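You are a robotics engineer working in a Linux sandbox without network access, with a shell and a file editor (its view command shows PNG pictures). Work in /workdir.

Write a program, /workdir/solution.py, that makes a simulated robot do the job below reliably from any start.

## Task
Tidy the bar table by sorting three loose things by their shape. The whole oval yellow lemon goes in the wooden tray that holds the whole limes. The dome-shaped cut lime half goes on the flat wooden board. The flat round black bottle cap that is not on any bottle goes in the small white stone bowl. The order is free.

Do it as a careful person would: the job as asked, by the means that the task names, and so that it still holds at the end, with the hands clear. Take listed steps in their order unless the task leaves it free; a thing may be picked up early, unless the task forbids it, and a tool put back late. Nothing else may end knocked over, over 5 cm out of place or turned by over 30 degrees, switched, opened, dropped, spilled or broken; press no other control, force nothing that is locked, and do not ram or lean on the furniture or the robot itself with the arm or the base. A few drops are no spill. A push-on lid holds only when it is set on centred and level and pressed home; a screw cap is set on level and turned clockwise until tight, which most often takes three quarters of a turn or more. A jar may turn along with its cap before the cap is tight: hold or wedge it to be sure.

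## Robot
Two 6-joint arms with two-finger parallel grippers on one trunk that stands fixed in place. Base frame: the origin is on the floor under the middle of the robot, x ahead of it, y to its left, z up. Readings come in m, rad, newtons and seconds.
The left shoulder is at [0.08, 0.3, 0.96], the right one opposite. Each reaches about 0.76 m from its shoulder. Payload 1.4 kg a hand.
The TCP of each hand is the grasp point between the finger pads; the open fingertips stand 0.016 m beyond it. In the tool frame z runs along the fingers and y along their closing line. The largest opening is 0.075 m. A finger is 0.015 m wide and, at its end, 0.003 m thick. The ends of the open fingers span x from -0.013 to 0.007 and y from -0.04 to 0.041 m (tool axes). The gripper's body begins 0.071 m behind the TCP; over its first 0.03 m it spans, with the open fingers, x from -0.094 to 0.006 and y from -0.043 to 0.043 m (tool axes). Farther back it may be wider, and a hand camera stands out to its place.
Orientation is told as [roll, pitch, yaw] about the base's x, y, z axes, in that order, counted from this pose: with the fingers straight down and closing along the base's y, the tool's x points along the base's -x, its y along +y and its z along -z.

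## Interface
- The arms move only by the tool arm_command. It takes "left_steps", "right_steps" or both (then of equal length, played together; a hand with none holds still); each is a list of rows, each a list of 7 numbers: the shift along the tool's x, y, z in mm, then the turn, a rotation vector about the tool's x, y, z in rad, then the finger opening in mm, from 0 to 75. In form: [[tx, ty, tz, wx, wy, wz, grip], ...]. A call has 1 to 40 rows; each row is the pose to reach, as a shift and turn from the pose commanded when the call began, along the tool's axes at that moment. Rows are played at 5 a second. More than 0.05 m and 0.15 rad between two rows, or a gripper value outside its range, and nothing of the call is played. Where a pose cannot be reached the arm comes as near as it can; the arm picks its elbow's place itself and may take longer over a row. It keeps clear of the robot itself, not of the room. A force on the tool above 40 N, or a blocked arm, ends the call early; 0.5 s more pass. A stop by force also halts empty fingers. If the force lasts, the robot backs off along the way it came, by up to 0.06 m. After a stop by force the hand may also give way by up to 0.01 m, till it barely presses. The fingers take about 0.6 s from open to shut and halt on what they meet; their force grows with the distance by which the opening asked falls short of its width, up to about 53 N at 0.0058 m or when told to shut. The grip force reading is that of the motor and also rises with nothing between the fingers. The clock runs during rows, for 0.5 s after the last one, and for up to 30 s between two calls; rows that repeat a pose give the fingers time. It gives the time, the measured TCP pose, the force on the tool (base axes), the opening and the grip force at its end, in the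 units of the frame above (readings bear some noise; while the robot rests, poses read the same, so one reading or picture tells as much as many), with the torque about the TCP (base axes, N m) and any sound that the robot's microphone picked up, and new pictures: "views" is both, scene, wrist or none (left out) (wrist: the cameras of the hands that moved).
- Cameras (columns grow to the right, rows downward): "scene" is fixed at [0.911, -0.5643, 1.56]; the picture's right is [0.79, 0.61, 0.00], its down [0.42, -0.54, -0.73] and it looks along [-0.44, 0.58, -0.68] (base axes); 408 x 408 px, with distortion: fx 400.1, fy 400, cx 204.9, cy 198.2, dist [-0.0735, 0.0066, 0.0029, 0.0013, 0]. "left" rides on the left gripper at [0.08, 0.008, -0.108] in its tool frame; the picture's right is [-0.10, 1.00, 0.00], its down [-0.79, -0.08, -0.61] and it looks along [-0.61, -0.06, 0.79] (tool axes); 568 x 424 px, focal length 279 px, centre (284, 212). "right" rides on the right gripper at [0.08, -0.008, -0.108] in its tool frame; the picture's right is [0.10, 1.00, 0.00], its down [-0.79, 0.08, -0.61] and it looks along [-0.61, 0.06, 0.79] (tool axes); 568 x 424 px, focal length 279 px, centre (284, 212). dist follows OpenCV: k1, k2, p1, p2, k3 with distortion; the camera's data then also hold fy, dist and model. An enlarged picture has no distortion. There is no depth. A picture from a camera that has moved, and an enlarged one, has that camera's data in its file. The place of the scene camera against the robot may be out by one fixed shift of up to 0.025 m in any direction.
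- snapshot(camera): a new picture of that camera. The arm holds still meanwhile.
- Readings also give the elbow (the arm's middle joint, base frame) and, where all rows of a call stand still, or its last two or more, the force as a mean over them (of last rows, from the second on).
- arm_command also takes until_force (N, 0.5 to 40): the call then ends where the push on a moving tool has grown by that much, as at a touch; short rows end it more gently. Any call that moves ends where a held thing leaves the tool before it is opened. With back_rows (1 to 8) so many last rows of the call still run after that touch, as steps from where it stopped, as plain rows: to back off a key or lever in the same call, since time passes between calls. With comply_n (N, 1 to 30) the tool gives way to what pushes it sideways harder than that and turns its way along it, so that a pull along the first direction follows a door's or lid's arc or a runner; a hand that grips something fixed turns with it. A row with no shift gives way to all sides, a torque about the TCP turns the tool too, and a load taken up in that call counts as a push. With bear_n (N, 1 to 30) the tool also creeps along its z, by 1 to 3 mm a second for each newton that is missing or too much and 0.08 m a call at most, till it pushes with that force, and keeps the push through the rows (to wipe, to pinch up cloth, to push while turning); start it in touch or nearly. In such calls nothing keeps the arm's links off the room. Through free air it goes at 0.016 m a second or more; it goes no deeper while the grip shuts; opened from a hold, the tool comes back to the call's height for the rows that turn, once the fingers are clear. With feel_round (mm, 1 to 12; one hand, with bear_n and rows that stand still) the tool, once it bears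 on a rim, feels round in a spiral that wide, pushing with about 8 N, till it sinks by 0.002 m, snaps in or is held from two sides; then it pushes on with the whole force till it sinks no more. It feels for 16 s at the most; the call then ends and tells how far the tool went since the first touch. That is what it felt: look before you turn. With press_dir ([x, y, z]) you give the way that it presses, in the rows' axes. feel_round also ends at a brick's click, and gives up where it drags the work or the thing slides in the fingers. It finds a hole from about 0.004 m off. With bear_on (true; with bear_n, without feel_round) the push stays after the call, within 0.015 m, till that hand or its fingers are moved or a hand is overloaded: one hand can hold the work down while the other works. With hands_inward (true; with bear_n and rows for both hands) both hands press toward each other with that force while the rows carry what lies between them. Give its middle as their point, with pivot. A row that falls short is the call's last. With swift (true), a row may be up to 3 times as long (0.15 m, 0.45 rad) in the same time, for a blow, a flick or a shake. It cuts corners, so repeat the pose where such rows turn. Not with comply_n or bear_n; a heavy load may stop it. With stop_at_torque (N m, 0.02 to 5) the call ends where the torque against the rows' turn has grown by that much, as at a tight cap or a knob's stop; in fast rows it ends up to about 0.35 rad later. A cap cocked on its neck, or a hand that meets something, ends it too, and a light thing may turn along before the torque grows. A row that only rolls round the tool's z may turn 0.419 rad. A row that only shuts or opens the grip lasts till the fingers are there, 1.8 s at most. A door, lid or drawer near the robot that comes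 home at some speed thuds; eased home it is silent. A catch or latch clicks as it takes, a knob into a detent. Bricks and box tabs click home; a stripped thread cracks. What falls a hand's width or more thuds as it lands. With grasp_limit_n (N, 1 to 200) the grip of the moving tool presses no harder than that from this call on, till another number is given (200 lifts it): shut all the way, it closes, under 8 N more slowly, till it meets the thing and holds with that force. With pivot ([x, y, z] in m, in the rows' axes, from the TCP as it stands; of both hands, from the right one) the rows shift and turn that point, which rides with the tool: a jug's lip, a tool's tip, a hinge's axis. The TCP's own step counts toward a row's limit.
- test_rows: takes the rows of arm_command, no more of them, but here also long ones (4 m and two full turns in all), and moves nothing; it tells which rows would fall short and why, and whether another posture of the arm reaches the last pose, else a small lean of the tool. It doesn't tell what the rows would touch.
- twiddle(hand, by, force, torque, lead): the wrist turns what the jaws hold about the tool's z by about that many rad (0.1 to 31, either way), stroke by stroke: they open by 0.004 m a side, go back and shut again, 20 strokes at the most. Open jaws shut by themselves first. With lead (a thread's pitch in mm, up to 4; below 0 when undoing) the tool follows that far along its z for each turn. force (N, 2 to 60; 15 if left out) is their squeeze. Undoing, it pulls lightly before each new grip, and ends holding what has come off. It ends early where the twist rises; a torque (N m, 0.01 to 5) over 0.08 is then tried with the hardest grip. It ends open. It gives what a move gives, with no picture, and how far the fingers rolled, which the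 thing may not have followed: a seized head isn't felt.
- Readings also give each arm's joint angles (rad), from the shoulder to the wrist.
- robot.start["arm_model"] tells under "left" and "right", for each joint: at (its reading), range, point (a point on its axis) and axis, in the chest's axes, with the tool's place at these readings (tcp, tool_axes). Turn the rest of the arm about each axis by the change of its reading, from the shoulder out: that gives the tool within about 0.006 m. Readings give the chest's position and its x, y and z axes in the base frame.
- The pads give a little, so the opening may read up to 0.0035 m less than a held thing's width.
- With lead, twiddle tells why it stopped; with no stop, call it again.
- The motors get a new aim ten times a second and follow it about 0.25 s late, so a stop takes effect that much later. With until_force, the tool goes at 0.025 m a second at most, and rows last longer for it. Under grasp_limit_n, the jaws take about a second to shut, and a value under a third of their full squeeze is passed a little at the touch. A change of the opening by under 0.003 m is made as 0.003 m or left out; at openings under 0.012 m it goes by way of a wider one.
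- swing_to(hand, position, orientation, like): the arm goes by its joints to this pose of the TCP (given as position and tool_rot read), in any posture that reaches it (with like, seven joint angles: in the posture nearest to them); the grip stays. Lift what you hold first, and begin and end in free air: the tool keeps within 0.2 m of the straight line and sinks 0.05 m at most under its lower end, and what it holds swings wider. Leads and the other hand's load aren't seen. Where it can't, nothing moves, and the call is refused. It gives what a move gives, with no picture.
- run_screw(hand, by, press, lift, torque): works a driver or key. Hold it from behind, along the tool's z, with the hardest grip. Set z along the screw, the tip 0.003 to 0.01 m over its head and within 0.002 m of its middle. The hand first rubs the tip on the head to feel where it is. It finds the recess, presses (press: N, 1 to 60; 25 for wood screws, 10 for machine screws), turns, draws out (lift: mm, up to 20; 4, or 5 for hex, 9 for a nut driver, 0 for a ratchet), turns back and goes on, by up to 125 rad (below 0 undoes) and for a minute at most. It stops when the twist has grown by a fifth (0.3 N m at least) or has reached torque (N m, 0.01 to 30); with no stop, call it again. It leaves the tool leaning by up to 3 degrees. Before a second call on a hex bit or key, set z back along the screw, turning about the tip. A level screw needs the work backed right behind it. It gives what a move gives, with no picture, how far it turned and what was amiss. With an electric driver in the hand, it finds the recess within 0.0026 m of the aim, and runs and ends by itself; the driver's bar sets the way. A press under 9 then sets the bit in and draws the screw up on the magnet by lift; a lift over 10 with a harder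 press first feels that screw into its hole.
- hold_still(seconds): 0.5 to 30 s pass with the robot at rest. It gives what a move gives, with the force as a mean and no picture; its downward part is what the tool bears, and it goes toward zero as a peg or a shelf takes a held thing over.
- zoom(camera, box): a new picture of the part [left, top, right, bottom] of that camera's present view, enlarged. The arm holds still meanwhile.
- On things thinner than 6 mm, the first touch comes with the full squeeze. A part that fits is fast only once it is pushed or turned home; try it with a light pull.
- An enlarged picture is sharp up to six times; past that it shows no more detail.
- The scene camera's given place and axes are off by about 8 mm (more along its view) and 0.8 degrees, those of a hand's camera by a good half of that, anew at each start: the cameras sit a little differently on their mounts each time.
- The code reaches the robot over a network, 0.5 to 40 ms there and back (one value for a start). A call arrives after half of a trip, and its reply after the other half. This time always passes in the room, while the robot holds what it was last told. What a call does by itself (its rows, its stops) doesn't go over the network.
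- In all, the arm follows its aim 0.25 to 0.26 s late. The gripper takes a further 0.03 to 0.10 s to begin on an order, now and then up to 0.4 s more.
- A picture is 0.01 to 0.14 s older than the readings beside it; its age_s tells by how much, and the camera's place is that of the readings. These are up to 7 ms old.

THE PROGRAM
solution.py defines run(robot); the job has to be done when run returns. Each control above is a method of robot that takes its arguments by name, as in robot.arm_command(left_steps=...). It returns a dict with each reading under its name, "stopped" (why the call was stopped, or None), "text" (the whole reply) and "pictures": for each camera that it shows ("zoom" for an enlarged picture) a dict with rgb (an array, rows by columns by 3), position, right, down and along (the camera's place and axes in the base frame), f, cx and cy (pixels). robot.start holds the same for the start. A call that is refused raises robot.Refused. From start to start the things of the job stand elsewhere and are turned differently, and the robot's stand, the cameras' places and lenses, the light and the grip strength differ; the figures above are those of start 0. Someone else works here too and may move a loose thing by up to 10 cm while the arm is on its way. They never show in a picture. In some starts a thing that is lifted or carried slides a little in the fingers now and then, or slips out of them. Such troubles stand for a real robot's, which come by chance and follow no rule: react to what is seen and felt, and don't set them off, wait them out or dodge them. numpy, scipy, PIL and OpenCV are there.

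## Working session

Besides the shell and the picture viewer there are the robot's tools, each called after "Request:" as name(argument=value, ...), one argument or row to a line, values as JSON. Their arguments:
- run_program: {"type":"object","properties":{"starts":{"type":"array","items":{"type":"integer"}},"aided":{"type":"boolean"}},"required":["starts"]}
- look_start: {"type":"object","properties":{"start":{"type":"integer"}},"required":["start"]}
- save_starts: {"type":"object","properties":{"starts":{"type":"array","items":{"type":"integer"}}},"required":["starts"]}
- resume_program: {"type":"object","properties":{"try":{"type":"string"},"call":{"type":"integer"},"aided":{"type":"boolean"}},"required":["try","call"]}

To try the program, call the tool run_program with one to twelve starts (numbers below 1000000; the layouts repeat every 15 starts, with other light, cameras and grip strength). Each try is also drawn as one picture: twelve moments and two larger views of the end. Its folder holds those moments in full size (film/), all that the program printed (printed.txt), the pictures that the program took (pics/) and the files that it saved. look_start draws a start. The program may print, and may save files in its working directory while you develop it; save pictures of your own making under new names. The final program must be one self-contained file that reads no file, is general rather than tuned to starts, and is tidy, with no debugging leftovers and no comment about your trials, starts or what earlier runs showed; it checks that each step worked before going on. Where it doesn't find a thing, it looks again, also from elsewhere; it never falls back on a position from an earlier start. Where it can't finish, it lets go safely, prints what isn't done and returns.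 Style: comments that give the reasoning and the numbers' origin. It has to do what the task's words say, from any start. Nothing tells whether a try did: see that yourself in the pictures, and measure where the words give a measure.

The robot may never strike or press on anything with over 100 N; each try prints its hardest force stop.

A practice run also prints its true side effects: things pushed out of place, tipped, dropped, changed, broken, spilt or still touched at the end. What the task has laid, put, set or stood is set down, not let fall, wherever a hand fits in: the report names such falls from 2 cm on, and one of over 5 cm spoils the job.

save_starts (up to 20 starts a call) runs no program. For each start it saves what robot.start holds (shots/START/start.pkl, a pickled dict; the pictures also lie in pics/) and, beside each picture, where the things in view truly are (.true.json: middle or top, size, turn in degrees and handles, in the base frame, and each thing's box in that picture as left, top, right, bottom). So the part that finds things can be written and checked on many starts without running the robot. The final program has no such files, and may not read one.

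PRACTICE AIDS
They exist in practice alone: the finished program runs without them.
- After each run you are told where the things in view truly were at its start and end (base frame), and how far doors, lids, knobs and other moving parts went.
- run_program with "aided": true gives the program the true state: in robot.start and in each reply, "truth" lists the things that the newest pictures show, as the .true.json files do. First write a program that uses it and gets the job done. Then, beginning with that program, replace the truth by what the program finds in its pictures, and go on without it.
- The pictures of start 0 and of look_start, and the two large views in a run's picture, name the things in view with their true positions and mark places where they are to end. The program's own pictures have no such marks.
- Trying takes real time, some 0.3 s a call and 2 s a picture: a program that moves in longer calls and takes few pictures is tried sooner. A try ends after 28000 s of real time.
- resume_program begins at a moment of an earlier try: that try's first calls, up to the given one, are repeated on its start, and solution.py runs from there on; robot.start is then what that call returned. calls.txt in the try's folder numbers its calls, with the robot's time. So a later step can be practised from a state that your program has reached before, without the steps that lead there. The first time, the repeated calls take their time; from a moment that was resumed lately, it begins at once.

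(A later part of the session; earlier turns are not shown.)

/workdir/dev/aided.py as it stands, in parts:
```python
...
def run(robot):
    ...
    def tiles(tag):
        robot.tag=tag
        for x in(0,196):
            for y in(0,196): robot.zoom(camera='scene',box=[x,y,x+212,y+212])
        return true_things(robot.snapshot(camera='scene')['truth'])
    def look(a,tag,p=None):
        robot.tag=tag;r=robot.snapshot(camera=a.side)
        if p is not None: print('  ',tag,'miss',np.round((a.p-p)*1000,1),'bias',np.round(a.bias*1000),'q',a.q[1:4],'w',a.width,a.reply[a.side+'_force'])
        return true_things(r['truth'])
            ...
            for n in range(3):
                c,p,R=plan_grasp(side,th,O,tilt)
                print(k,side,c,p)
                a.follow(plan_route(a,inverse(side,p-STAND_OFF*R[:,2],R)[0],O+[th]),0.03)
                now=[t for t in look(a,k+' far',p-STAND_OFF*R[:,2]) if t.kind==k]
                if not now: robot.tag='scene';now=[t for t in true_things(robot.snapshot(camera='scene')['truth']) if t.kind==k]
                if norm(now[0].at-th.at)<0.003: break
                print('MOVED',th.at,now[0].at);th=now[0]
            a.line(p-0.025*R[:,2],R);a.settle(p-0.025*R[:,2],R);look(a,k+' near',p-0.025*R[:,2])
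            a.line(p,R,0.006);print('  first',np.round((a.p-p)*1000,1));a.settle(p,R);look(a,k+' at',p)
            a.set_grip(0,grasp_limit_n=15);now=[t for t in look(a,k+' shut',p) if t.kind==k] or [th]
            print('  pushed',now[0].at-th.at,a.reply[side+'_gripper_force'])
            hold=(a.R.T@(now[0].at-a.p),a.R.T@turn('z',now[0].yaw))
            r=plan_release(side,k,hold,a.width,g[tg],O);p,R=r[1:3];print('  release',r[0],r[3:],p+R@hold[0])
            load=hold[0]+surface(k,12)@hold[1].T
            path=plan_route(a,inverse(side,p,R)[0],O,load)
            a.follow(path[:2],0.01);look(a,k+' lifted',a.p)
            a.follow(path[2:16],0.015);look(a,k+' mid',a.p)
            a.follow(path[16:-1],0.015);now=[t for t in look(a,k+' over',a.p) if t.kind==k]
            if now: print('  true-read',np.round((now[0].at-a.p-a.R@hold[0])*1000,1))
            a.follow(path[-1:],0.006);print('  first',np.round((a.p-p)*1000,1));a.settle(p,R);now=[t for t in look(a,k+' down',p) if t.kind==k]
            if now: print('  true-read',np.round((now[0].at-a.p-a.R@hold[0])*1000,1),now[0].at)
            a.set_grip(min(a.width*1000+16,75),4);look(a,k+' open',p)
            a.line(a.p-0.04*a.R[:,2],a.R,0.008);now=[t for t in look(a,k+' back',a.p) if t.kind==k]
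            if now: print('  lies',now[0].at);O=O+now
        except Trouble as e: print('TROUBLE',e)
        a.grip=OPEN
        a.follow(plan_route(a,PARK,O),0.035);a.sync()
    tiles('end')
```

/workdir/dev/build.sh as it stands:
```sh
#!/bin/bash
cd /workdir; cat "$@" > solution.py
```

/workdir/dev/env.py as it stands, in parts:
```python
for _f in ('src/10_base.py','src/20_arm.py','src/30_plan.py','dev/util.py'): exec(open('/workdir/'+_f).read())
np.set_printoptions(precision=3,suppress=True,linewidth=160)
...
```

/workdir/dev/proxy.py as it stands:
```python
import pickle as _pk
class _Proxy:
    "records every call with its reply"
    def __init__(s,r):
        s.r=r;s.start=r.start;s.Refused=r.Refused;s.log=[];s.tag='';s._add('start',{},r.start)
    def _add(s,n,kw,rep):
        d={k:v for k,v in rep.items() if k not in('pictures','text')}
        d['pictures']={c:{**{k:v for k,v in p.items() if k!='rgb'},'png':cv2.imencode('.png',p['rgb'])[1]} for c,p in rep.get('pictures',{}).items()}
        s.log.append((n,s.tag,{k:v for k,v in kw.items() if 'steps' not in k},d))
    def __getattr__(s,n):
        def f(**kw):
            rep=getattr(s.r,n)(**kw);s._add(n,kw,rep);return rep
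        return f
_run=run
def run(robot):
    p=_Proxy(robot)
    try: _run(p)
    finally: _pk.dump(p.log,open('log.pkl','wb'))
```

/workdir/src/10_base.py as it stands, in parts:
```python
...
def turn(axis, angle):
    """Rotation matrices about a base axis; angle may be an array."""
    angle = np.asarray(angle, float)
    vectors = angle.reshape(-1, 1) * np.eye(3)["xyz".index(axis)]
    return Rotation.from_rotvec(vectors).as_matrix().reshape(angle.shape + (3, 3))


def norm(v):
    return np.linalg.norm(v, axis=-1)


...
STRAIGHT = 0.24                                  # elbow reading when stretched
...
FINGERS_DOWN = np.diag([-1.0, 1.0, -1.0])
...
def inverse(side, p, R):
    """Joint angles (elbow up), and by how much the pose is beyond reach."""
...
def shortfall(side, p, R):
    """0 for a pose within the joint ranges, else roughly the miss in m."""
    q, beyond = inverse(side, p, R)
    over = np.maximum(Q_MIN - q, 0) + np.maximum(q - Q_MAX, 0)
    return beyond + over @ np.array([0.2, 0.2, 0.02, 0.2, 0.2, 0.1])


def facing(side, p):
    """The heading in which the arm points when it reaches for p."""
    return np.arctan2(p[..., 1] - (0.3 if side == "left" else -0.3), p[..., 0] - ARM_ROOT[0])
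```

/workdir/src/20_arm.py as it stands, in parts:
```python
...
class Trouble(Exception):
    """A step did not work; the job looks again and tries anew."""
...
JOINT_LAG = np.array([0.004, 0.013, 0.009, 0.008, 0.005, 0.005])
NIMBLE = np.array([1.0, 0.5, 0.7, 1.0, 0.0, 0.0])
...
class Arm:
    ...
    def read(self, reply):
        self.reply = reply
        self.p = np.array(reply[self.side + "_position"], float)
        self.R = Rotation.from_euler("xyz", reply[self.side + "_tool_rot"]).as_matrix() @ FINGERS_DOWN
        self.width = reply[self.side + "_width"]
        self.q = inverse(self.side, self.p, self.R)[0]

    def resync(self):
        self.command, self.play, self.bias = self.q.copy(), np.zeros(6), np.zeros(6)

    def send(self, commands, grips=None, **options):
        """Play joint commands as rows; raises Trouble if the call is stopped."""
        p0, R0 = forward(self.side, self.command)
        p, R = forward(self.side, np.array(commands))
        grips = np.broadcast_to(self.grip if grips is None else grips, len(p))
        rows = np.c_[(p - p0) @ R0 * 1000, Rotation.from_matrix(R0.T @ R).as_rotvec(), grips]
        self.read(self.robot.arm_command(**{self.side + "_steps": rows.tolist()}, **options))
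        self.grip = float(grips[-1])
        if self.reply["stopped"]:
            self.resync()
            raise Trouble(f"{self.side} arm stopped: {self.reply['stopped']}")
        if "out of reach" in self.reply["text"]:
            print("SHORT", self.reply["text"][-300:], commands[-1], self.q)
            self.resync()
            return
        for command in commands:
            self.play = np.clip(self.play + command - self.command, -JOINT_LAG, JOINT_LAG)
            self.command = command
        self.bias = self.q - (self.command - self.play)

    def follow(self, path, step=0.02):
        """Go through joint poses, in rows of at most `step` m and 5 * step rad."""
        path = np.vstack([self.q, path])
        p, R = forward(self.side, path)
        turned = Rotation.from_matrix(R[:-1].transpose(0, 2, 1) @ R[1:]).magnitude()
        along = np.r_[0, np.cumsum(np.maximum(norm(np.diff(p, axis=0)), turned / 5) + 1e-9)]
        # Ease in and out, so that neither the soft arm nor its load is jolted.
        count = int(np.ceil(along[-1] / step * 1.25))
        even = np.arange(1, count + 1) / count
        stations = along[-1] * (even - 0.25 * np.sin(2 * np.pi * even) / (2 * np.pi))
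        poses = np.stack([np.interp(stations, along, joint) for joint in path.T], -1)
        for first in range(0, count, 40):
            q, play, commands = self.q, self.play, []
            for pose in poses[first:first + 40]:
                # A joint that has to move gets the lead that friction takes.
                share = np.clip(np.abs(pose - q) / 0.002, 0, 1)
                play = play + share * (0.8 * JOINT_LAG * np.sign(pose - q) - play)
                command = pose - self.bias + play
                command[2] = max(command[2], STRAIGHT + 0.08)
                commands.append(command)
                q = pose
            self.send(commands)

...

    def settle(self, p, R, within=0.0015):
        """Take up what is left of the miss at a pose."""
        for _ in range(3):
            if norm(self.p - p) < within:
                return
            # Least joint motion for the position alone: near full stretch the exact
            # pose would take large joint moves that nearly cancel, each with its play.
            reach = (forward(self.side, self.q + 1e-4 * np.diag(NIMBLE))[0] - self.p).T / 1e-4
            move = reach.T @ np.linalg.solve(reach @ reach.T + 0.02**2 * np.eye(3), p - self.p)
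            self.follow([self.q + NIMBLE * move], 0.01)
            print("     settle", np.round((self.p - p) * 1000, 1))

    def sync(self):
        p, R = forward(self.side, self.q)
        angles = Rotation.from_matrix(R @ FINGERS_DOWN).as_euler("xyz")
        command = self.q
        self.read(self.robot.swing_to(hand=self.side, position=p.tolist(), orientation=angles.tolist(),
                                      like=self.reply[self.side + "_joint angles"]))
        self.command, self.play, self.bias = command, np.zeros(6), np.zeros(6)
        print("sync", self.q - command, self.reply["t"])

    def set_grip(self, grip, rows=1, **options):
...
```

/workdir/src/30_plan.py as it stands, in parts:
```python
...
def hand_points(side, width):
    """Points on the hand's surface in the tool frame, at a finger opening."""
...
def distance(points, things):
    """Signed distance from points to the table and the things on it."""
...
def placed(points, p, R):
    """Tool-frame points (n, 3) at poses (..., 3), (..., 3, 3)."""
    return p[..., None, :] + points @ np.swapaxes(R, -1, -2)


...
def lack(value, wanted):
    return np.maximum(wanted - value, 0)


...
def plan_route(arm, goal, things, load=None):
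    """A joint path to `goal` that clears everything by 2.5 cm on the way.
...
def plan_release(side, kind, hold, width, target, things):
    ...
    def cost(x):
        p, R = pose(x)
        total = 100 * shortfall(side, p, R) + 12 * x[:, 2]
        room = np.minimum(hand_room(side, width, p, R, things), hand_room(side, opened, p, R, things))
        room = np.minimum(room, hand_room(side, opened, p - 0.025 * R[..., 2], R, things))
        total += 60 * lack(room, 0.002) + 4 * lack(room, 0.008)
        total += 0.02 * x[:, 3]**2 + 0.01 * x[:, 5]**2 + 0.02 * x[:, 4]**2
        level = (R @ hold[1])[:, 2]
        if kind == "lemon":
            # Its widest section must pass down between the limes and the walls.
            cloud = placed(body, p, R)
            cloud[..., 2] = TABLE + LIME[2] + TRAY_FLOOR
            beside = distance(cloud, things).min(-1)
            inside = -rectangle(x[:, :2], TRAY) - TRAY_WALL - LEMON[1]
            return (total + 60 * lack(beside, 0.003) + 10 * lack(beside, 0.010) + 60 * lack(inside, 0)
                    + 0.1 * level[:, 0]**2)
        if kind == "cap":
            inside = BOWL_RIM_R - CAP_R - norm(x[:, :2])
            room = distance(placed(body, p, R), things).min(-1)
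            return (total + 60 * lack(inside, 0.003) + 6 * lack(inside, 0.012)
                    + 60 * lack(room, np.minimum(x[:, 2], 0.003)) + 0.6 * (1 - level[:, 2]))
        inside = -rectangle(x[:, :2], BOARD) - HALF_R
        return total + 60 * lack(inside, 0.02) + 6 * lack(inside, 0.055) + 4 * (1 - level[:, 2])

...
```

View /workdir/dev/v.png

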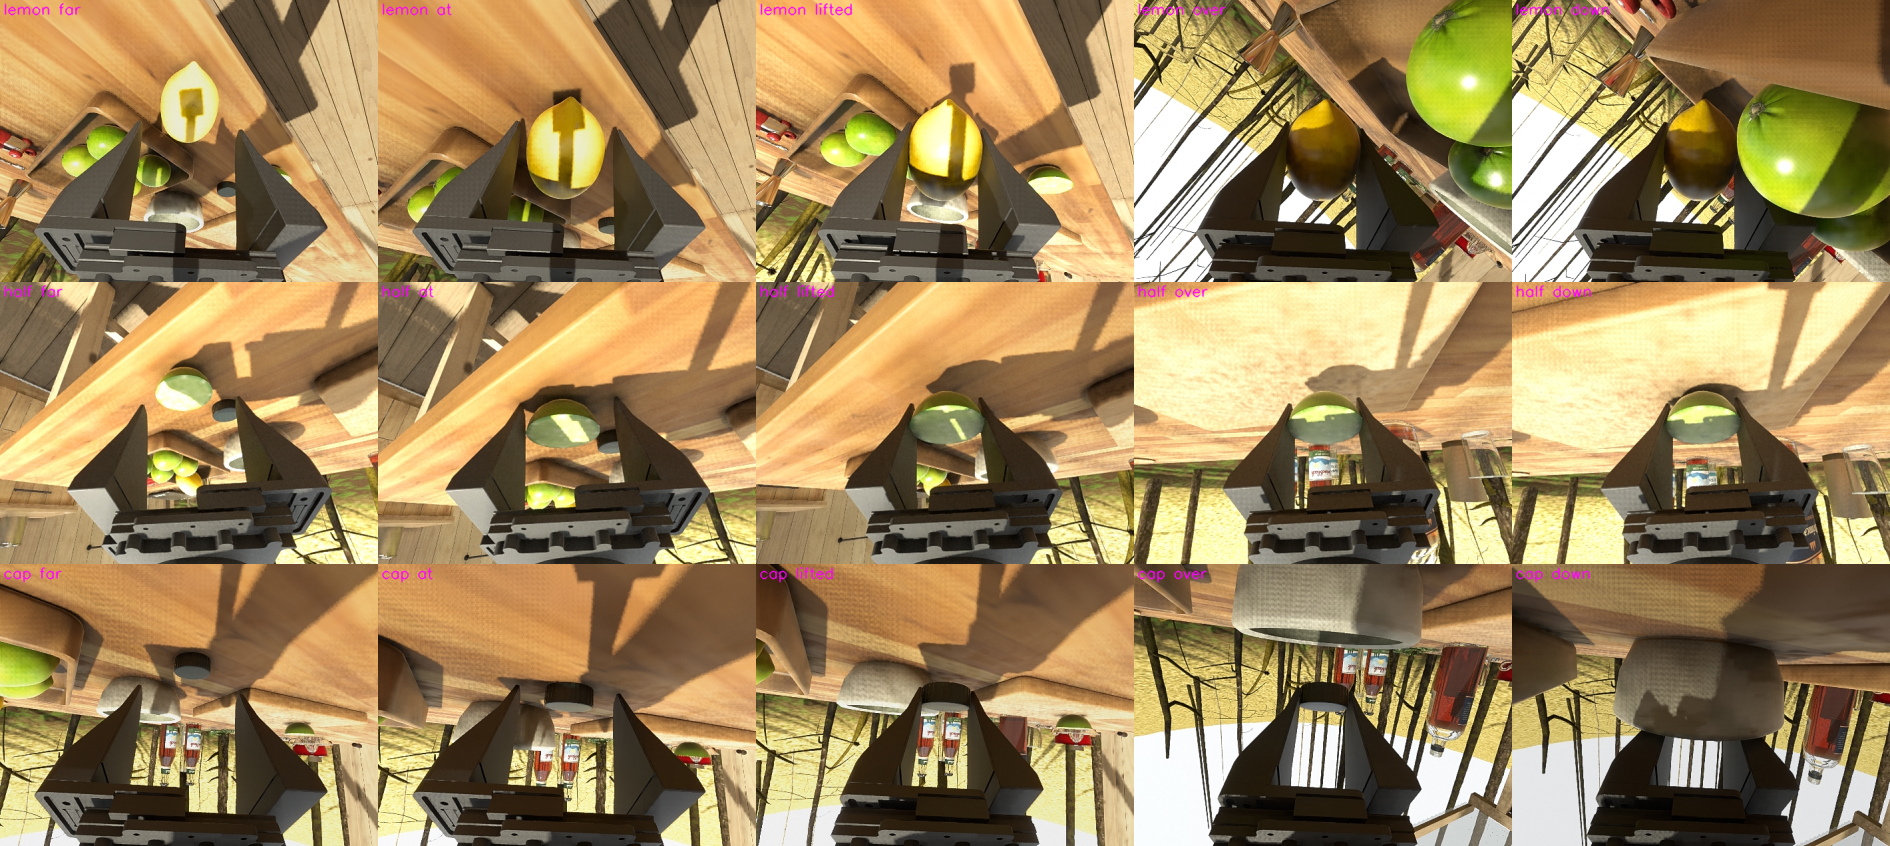

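```bash
cd /workdir; python3 - <<'E'
s=open('src/20_arm.py').read()
s=s.replace("def settle(self, p, R, within=0.0015):","def settle(self, p, within=0.003):")
s=s.replace("for _ in range(3):","for _ in range(2):")
s=s.replace("self.follow([self.q + NIMBLE * move], 0.01)","self.follow([self.q + 0.8 * NIMBLE * move], 0.002, lead=0.4)")
s=s.replace("def follow(self, path, step=0.02):","def follow(self, path, step=0.02, lead=0.8):").replace("(0.8 * JOINT_LAG","(lead * JOINT_LAG")
s=s.replace('''            print("SHORT", self.reply["text"][-300:], commands[-1], self.q)
            self.resync()
            return
''','''            print("SHORT", commands[-1], self.q)
''')
s=s.replace('''        print("sync", self.q - command, self.reply["t"])\n''','')
open('src/20_arm.py','w').write(s)
s=open('src/30_plan.py').read()
s=s.replace("        total = 100 * shortfall(side, p, R) + 12 * x[:, 2]\n","        total = 100 * shortfall(side, p, R) + 12 * x[:, 2]\n        total += 0.15 * lack(inverse(side, p, R)[0][:, 2], STRAIGHT + 0.6)\n")
s+='''def plan_look(side, point, things, load, least_tilt=0.2, ahead=0.11):
    """Joint angles from which the hand's camera sees a point past what it holds."""
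    points = np.vstack([hand_points(side, 0.075), load])
    for away in np.arange(ahead, 0.3, 0.015):
        tilts = np.arange(least_tilt, least_tilt + 0.65, 0.05)
        R = turn("z", facing(side, point)) @ turn("y", -tilts) @ FINGERS_DOWN
        p = point - R @ np.array([0.03, 0.0, away])
        good = (shortfall(side, p, R) == 0) & (distance(placed(points, p, R), things).min(-1) > 0.025)
        if good.any():
            return inverse(side, p, R)[0][good.argmax()]
    raise Trouble("no pose to look from")


'''
open('src/30_plan.py','w').write(s)
s=open('dev/aided.py').read()
s=s.replace("a.settle(p-0.025*R[:,2],R);","").replace("a.settle(p,R)","a.settle(p)")
s=s.replace("""            path=plan_route(a,inverse(side,p,R)[0],O,load)
            a.follow(path[:2],0.01);look(a,k+' lifted',a.p)
            a.follow(path[2:16],0.015);look(a,k+' mid',a.p)
            a.follow(path[16:-1],0.015);now=[t for t in look(a,k+' over',a.p) if t.kind==k]
""","""            mark=np.mean([t.at for t in limes],0) if k=='lemon' else g[tg].at if k=='cap' else p+R@hold[0]
            path=plan_route(a,plan_look(side,mark,O,load),O,load)
            a.follow(path[:1],0.01);look(a,k+' lifted',a.p)
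            a.follow(path[1:],0.015);now=look(a,k+' look',a.p);robot.snapshot(camera='scene')
            for t in now:
                if t.kind==tg and norm(t.at-g[tg].at)>0.005: print('TARGET MOVED',t,g[tg])
            if k=='cap':
                a.follow(plan_route(a,plan_look(side,mark,O,load,max(0.3,np.arccos(-R[2,2])-0.3),0.07),O,load),0.015);look(a,k+' look2',a.p)
            path=plan_route(a,inverse(side,p,R)[0],O,load)
            a.follow(path[:-1],0.015);now=[t for t in look(a,k+' over',a.p) if t.kind==k]
""")
s=s.replace("print('  first',np.round((a.p-p)*1000,1));a.settle(p);now","print('  first',np.round((a.p-p)*1000,1));now")
s=s.replace("if p is not None: print('  ',tag,'miss',np.round((a.p-p)*1000,1),'bias',np.round(a.bias*1000),'q',a.q[1:4],'w',a.width,a.reply[a.side+'_force'])","if p is not None: print('  ',tag,'miss',np.round((a.p-p)*1000,1),'w',a.width)")
s=s.replace("    tiles('end')","    tiles('end')\n    print('.'*2500)")
open('dev/aided.py','w').write(s)
E
dev/build.sh src/10_base.py src/20_arm.py src/30_plan.py dev/aided.py dev/proxy.py; sed -i "s/    print('.'\*2500)//" solution.py; python3 - <<'E'
s=open('/workdir/dev/proxy.py').read()
s=s.replace("""    try: _run(p)
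""","""    import contextlib
    try:
        with open('out.txt','w') as f, contextlib.redirect_stdout(f): _run(p)
""")
open('/workdir/dev/proxy.py','w').write(s)
s=open('/workdir/dev/aided.py').read().replace("\n    print('.'*2500)","")
open('/workdir/dev/aided.py','w').write(s)
E
dev/build.sh src/10_base.py src/20_arm.py src/30_plan.py dev/aided.py dev/proxy.py
```

```text
(no output)
```

Request:
run_program(
  starts=[1,2,3,4,5,6,7],
  aided=true,
)

```text
start 1: the program crashed; ended at 2 s after 2 calls; force stops 0; side effects: none; picture: runs/009_start1/film.png
truly, at the start (base frame, m): lemon middle [0.457, -0.045, 0.928], turned 139.0 degrees; wooden fruit tray middle [0.65, -0.13, 0.917], turned 0.0 degrees; lime half middle [0.441, 0.18, 0.913], turned 30.0 degrees; wooden board middle [0.639, 0.313, 0.911], turned 96.0 degrees; whiskey cap middle [0.54, 0.055, 0.907], turned -70.0 degrees; white mortar middle [0.67, 0.05, 0.925], turned -90.0 degrees; lime middle [0.579, -0.163, 0.929], turned -82.0 degrees; lime middle [0.581, -0.088, 0.929], turned -92.0 degrees; lime middle [0.649, -0.165, 0.929], turned -82.0 degrees; lime middle [0.651, -0.09, 0.929], turned -92.0 degrees; tongs middle [0.745, -0.365, 0.915], turned -86.0 degrees
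truly, at the end (base frame, m): lemon middle [0.457, -0.045, 0.928], turned 139.0 degrees; wooden fruit tray middle [0.65, -0.13, 0.917], turned 0.0 degrees; lime half middle [0.441, 0.18, 0.913], turned 30.0 degrees; wooden board middle [0.639, 0.313, 0.911], turned 96.0 degrees; whiskey cap middle [0.54, 0.055, 0.907], turned -70.0 degrees; white mortar middle [0.67, 0.05, 0.925], turned -90.0 degrees; lime middle [0.579, -0.163, 0.929], turned -82.0 degrees; lime middle [0.581, -0.088, 0.929], turned -92.0 degrees; lime middle [0.649, -0.165, 0.929], turned -82.0 degrees; lime middle [0.651, -0.09, 0.929], turned -92.0 degrees; tongs middle [0.745, -0.365, 0.915], turned -86.0 degrees
Traceback (most recent call last):
  File "solution.py", line 534, in run
    with open('out.txt','w') as f, contextlib.redirect_stdout(f): _run(p)
                                                                  ~~~~^^^
  File "solution.py", line 472, in run
    a.line(a.p+[-0.01,0,0.11],a.R,0.03);a.follow([PARK],0.04);a.sync()
                                        ~~~~~~~~^^^^^^^^^^^^^
  File "solution.py", line 182, in follow
    self.send(commands)
    ~~~~~~~~~^^^^^^^^^^
  File "solution.py", line 149, in send
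    self.read(self.robot.arm_command(**{self.side + "_steps": rows.tolist()}, **options))
              ~~~~~~~~~~~~~~~~~~~~~~^^^^^^^^^^^^^^^^^^^^^^^^^^^^^^^^^^^^^^^^^^^^^^^^^^^^
  File "solution.py", line 527, in f
    rep=getattr(s.r,n)(**kw);s._add(n,kw,rep);return rep
Refused: row 4 steps farther than a row can; nothing moved

start 2: the program crashed; ended at 7 s after 5 calls; force stops 0; side effects: none; picture: runs/009_start2/film.png
truly, at the start (base frame, m): lemon middle [0.496, -0.067, 0.928], turned 3.0 degrees; wooden fruit tray middle [0.574, -0.225, 0.917], turned -165.0 degrees; lime half middle [0.494, 0.131, 0.913], turned -44.0 degrees; wooden board middle [0.71, 0.2, 0.911], turned 0.0 degrees; whiskey cap middle [0.59, 0.005, 0.907], turned -70.0 degrees; white mortar middle [0.735, 0.011, 0.925], turned -164.0 degrees; lime middle [0.583, -0.264, 0.929], turned 103.0 degrees; lime middle [0.566, -0.191, 0.929], turned 113.0 degrees; lime middle [0.651, -0.248, 0.929], turned 103.0 degrees; lime middle [0.634, -0.175, 0.929], turned 113.0 degrees
truly, at the end (base frame, m): lemon middle [0.496, -0.067, 0.928], turned 3.0 degrees; wooden fruit tray middle [0.574, -0.225, 0.917], turned -165.0 degrees; lime half middle [0.494, 0.131, 0.913], turned -44.0 degrees; wooden board middle [0.71, 0.2, 0.911], turned 0.0 degrees; whiskey cap middle [0.59, 0.005, 0.907], turned -70.0 degrees; white mortar middle [0.735, 0.011, 0.925], turned -164.0 degrees; lime middle [0.583, -0.264, 0.929], turned 103.0 degrees; lime middle [0.566, -0.191, 0.929], turned 113.0 degrees; lime middle [0.651, -0.248, 0.929], turned 103.0 degrees; lime middle [0.634, -0.175, 0.929], turned 113.0 degrees
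Traceback (most recent call last):
  File "solution.py", line 534, in run
    with open('out.txt','w') as f, contextlib.redirect_stdout(f): _run(p)
                                                                  ~~~~^^^
  File "solution.py", line 472, in run
    a.line(a.p+[-0.01,0,0.11],a.R,0.03);a.follow([PARK],0.04);a.sync()
                                        ~~~~~~~~^^^^^^^^^^^^^
  File "solution.py", line 182, in follow
    self.send(commands)
    ~~~~~~~~~^^^^^^^^^^
  File "solution.py", line 149, in send
    self.read(self.robot.arm_command(**{self.side + "_steps": rows.tolist()}, **options))
              ~~~~~~~~~~~~~~~~~~~~~~^^^^^^^^^^^^^^^^^^^^^^^^^^^^^^^^^^^^^^^^^^^^^^^^^^^^
  File "solution.py", line 527, in f
    rep=getattr(s.r,n)(**kw);s._add(n,kw,rep);return rep
Refused: row 4 steps farther than a row can; nothing moved

start 3: the program crashed; ended at 2 s after 2 calls; force stops 0; side effects: none; picture: runs/009_start3/film.png
truly, at the start (base frame, m): lemon middle [0.464, -0.132, 0.928], turned 123.0 degrees; wooden fruit tray middle [0.65, -0.13, 0.917], turned 0.0 degrees; lime half middle [0.456, 0.045, 0.913], turned 130.0 degrees; wooden board middle [0.557, 0.357, 0.911], turned -99.0 degrees; whiskey cap middle [0.54, 0.055, 0.907], turned -70.0 degrees; white mortar middle [0.692, 0.04, 0.925], turned 100.0 degrees; lime middle [0.579, -0.163, 0.929], turned -82.0 degrees; lime middle [0.581, -0.088, 0.929], turned -92.0 degrees; lime middle [0.649, -0.165, 0.929], turned -82.0 degrees; lime middle [0.651, -0.09, 0.929], turned -92.0 degrees; tongs middle [0.745, -0.365, 0.915], turned -86.0 degrees
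truly, at the end (base frame, m): lemon middle [0.464, -0.132, 0.928], turned 123.0 degrees; wooden fruit tray middle [0.65, -0.13, 0.917], turned 0.0 degrees; lime half middle [0.456, 0.045, 0.913], turned 130.0 degrees; wooden board middle [0.557, 0.357, 0.911], turned -99.0 degrees; whiskey cap middle [0.54, 0.055, 0.907], turned -70.0 degrees; white mortar middle [0.692, 0.04, 0.925], turned 100.0 degrees; lime middle [0.579, -0.163, 0.929], turned -82.0 degrees; lime middle [0.581, -0.088, 0.929], turned -92.0 degrees; lime middle [0.649, -0.165, 0.929], turned -82.0 degrees; lime middle [0.651, -0.09, 0.929], turned -92.0 degrees; tongs middle [0.745, -0.365, 0.915], turned -86.0 degrees
Traceback (most recent call last):
  File "solution.py", line 534, in run
    with open('out.txt','w') as f, contextlib.redirect_stdout(f): _run(p)
                                                                  ~~~~^^^
  File "solution.py", line 472, in run
    a.line(a.p+[-0.01,0,0.11],a.R,0.03);a.follow([PARK],0.04);a.sync()
                                        ~~~~~~~~^^^^^^^^^^^^^
  File "solution.py", line 182, in follow
    self.send(commands)
    ~~~~~~~~~^^^^^^^^^^
  File "solution.py", line 149, in send
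    self.read(self.robot.arm_command(**{self.side + "_steps": rows.tolist()}, **options))
              ~~~~~~~~~~~~~~~~~~~~~~^^^^^^^^^^^^^^^^^^^^^^^^^^^^^^^^^^^^^^^^^^^^^^^^^^^^
  File "solution.py", line 527, in f
    rep=getattr(s.r,n)(**kw);s._add(n,kw,rep);return rep
Refused: row 4 steps farther than a row can; nothing moved

start 4: the program ran to its end; ended at 110 s after 76 calls; force stops 0; side effects: none; picture: runs/009_start4/film.png
truly, at the start (base frame, m): lemon middle [0.512, -0.165, 0.928], turned 66.0 degrees; wooden fruit tray middle [0.7, -0.18, 0.917], turned 0.0 degrees; lime half middle [0.495, 0.114, 0.913], turned -156.0 degrees; wooden board middle [0.71, 0.2, 0.911], turned 0.0 degrees; whiskey cap middle [0.59, 0.005, 0.907], turned -70.0 degrees; white mortar middle [0.746, 0.003, 0.925], turned 180.0 degrees; lime middle [0.629, -0.213, 0.929], turned -82.0 degrees; lime middle [0.631, -0.138, 0.929], turned -92.0 degrees; lime middle [0.699, -0.215, 0.929], turned -82.0 degrees; lime middle [0.701, -0.14, 0.929], turned -92.0 degrees; tongs middle [0.795, -0.415, 0.915], turned -86.0 degrees
truly, at the end (base frame, m): lemon middle [0.783, -0.183, 0.934], turned 79.0 degrees; wooden fruit tray middle [0.7, -0.18, 0.917], turned 0.0 degrees; lime half middle [0.641, 0.213, 0.935], turned -142.0 degrees; wooden board middle [0.71, 0.2, 0.911], turned 0.0 degrees; whiskey cap middle [0.591, 0.008, 0.907], turned -70.0 degrees; white mortar middle [0.746, 0.003, 0.925], turned 180.0 degrees

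start 5: the program crashed; ended at 2 s after 2 calls; force stops 0; side effects: none; picture: runs/009_start5/film.png
truly, at the start (base frame, m): lemon middle [0.463, -0.055, 0.928], turned 99.0 degrees; wooden fruit tray middle [0.556, -0.291, 0.917], turned -9.0 degrees; lime half middle [0.455, 0.092, 0.913], turned 111.0 degrees; wooden board middle [0.654, 0.228, 0.911], turned 95.0 degrees; whiskey cap middle [0.54, -0.045, 0.907], turned -70.0 degrees; white mortar middle [0.702, -0.033, 0.925], turned -174.0 degrees; lime middle [0.481, -0.312, 0.929], turned -91.0 degrees; lime middle [0.495, -0.239, 0.929], turned -101.0 degrees; lime middle [0.55, -0.325, 0.929], turned -91.0 degrees; lime middle [0.563, -0.252, 0.929], turned -101.0 degrees
truly, at the end (base frame, m): lemon middle [0.463, -0.055, 0.928], turned 99.0 degrees; wooden fruit tray middle [0.556, -0.291, 0.917], turned -9.0 degrees; lime half middle [0.455, 0.092, 0.913], turned 111.0 degrees; wooden board middle [0.654, 0.228, 0.911], turned 95.0 degrees; whiskey cap middle [0.54, -0.045, 0.907], turned -70.0 degrees; white mortar middle [0.702, -0.033, 0.925], turned -174.0 degrees; lime middle [0.481, -0.312, 0.929], turned -91.0 degrees; lime middle [0.495, -0.239, 0.929], turned -101.0 degrees; lime middle [0.55, -0.325, 0.929], turned -91.0 degrees; lime middle [0.563, -0.252, 0.929], turned -101.0 degrees
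Traceback (most recent call last):
  File "solution.py", line 534, in run
    with open('out.txt','w') as f, contextlib.redirect_stdout(f): _run(p)
                                                                  ~~~~^^^
  File "solution.py", line 472, in run
    a.line(a.p+[-0.01,0,0.11],a.R,0.03);a.follow([PARK],0.04);a.sync()
                                        ~~~~~~~~^^^^^^^^^^^^^
  File "solution.py", line 182, in follow
    self.send(commands)
    ~~~~~~~~~^^^^^^^^^^
  File "solution.py", line 149, in send
    self.read(self.robot.arm_command(**{self.side + "_steps": rows.tolist()}, **options))
              ~~~~~~~~~~~~~~~~~~~~~~^^^^^^^^^^^^^^^^^^^^^^^^^^^^^^^^^^^^^^^^^^^^^^^^^^^^
  File "solution.py", line 527, in f
    rep=getattr(s.r,n)(**kw);s._add(n,kw,rep);return rep
Refused: row 4 steps farther than a row can; nothing moved

start 6: the program crashed; ended at 2 s after 2 calls; force stops 0; side effects: none; picture: runs/009_start6/film.png
truly, at the start (base frame, m): lemon middle [0.469, -0.042, 0.928], turned -124.0 degrees; wooden fruit tray middle [0.65, -0.13, 0.917], turned 0.0 degrees; lime half middle [0.446, 0.127, 0.913], turned 89.0 degrees; wooden board middle [0.567, 0.313, 0.911], turned 168.0 degrees; whiskey cap middle [0.54, 0.055, 0.907], turned -70.0 degrees; white mortar middle [0.743, 0.065, 0.925], turned -54.0 degrees; lime middle [0.579, -0.163, 0.929], turned -82.0 degrees; lime middle [0.581, -0.088, 0.929], turned -92.0 degrees; lime middle [0.649, -0.165, 0.929], turned -82.0 degrees; lime middle [0.651, -0.09, 0.929], turned -92.0 degrees; tongs middle [0.745, -0.365, 0.915], turned -86.0 degrees
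truly, at the end (base frame, m): lemon middle [0.469, -0.042, 0.928], turned -124.0 degrees; wooden fruit tray middle [0.65, -0.13, 0.917], turned 0.0 degrees; lime half middle [0.446, 0.127, 0.913], turned 89.0 degrees; wooden board middle [0.567, 0.313, 0.911], turned 168.0 degrees; whiskey cap middle [0.54, 0.055, 0.907], turned -70.0 degrees; white mortar middle [0.743, 0.065, 0.925], turned -54.0 degrees; lime middle [0.579, -0.163, 0.929], turned -82.0 degrees; lime middle [0.581, -0.088, 0.929], turned -92.0 degrees; lime middle [0.649, -0.165, 0.929], turned -82.0 degrees; lime middle [0.651, -0.09, 0.929], turned -92.0 degrees; tongs middle [0.745, -0.365, 0.915], turned -86.0 degrees
Traceback (most recent call last):
  File "solution.py", line 534, in run
    with open('out.txt','w') as f, contextlib.redirect_stdout(f): _run(p)
                                                                  ~~~~^^^
  File "solution.py", line 472, in run
    a.line(a.p+[-0.01,0,0.11],a.R,0.03);a.follow([PARK],0.04);a.sync()
                                        ~~~~~~~~^^^^^^^^^^^^^
  File "solution.py", line 182, in follow
    self.send(commands)
    ~~~~~~~~~^^^^^^^^^^
  File "solution.py", line 149, in send
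    self.read(self.robot.arm_command(**{self.side + "_steps": rows.tolist()}, **options))
              ~~~~~~~~~~~~~~~~~~~~~~^^^^^^^^^^^^^^^^^^^^^^^^^^^^^^^^^^^^^^^^^^^^^^^^^^^^
  File "solution.py", line 527, in f
    rep=getattr(s.r,n)(**kw);s._add(n,kw,rep);return rep
Refused: row 4 steps farther than a row can; nothing moved

start 7: the program crashed; ended at 7 s after 5 calls; force stops 0; side effects: none; picture: runs/009_start7/film.png
truly, at the start (base frame, m): lemon middle [0.492, -0.077, 0.928], turned 38.0 degrees; wooden fruit tray middle [0.608, -0.264, 0.917], turned -17.0 degrees; lime half middle [0.494, 0.139, 0.913], turned -127.0 degrees; wooden board middle [0.704, 0.215, 0.911], turned 3.0 degrees; whiskey cap middle [0.59, 0.005, 0.907], turned -70.0 degrees; white mortar middle [0.696, 0.017, 0.925], turned -174.0 degrees; lime middle [0.53, -0.275, 0.929], turned -99.0 degrees; lime middle [0.555, -0.204, 0.929], turned -109.0 degrees; lime middle [0.597, -0.297, 0.929], turned -99.0 degrees; lime middle [0.621, -0.226, 0.929], turned -109.0 degrees
truly, at the end (base frame, m): lemon middle [0.492, -0.077, 0.928], turned 38.0 degrees; wooden fruit tray middle [0.608, -0.264, 0.917], turned -17.0 degrees; lime half middle [0.494, 0.139, 0.913], turned -127.0 degrees; wooden board middle [0.704, 0.215, 0.911], turned 3.0 degrees; whiskey cap middle [0.59, 0.005, 0.907], turned -70.0 degrees; white mortar middle [0.696, 0.017, 0.925], turned -174.0 degrees; lime middle [0.53, -0.275, 0.929], turned -99.0 degrees; lime middle [0.555, -0.204, 0.929], turned -109.0 degrees; lime middle [0.597, -0.297, 0.929], turned -99.0 degrees; lime middle [0.621, -0.226, 0.929], turned -109.0 degrees
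Traceback (most recent call last):
  File "solution.py", line 534, in run
    with open('out.txt','w') as f, contextlib.redirect_stdout(f): _run(p)
                                                                  ~~~~^^^
  File "solution.py", line 472, in run
    a.line(a.p+[-0.01,0,0.11],a.R,0.03);a.follow([PARK],0.04);a.sync()
                                        ~~~~~~~~^^^^^^^^^^^^^
  File "solution.py", line 182, in follow
    self.send(commands)
    ~~~~~~~~~^^^^^^^^^^
  File "solution.py", line 149, in send
    self.read(self.robot.arm_command(**{self.side + "_steps": rows.tolist()}, **options))
              ~~~~~~~~~~~~~~~~~~~~~~^^^^^^^^^^^^^^^^^^^^^^^^^^^^^^^^^^^^^^^^^^^^^^^^^^^^
  File "solution.py", line 527, in f
    rep=getattr(s.r,n)(**kw);s._add(n,kw,rep);return rep
Refused: row 4 steps farther than a row can; nothing moved
```

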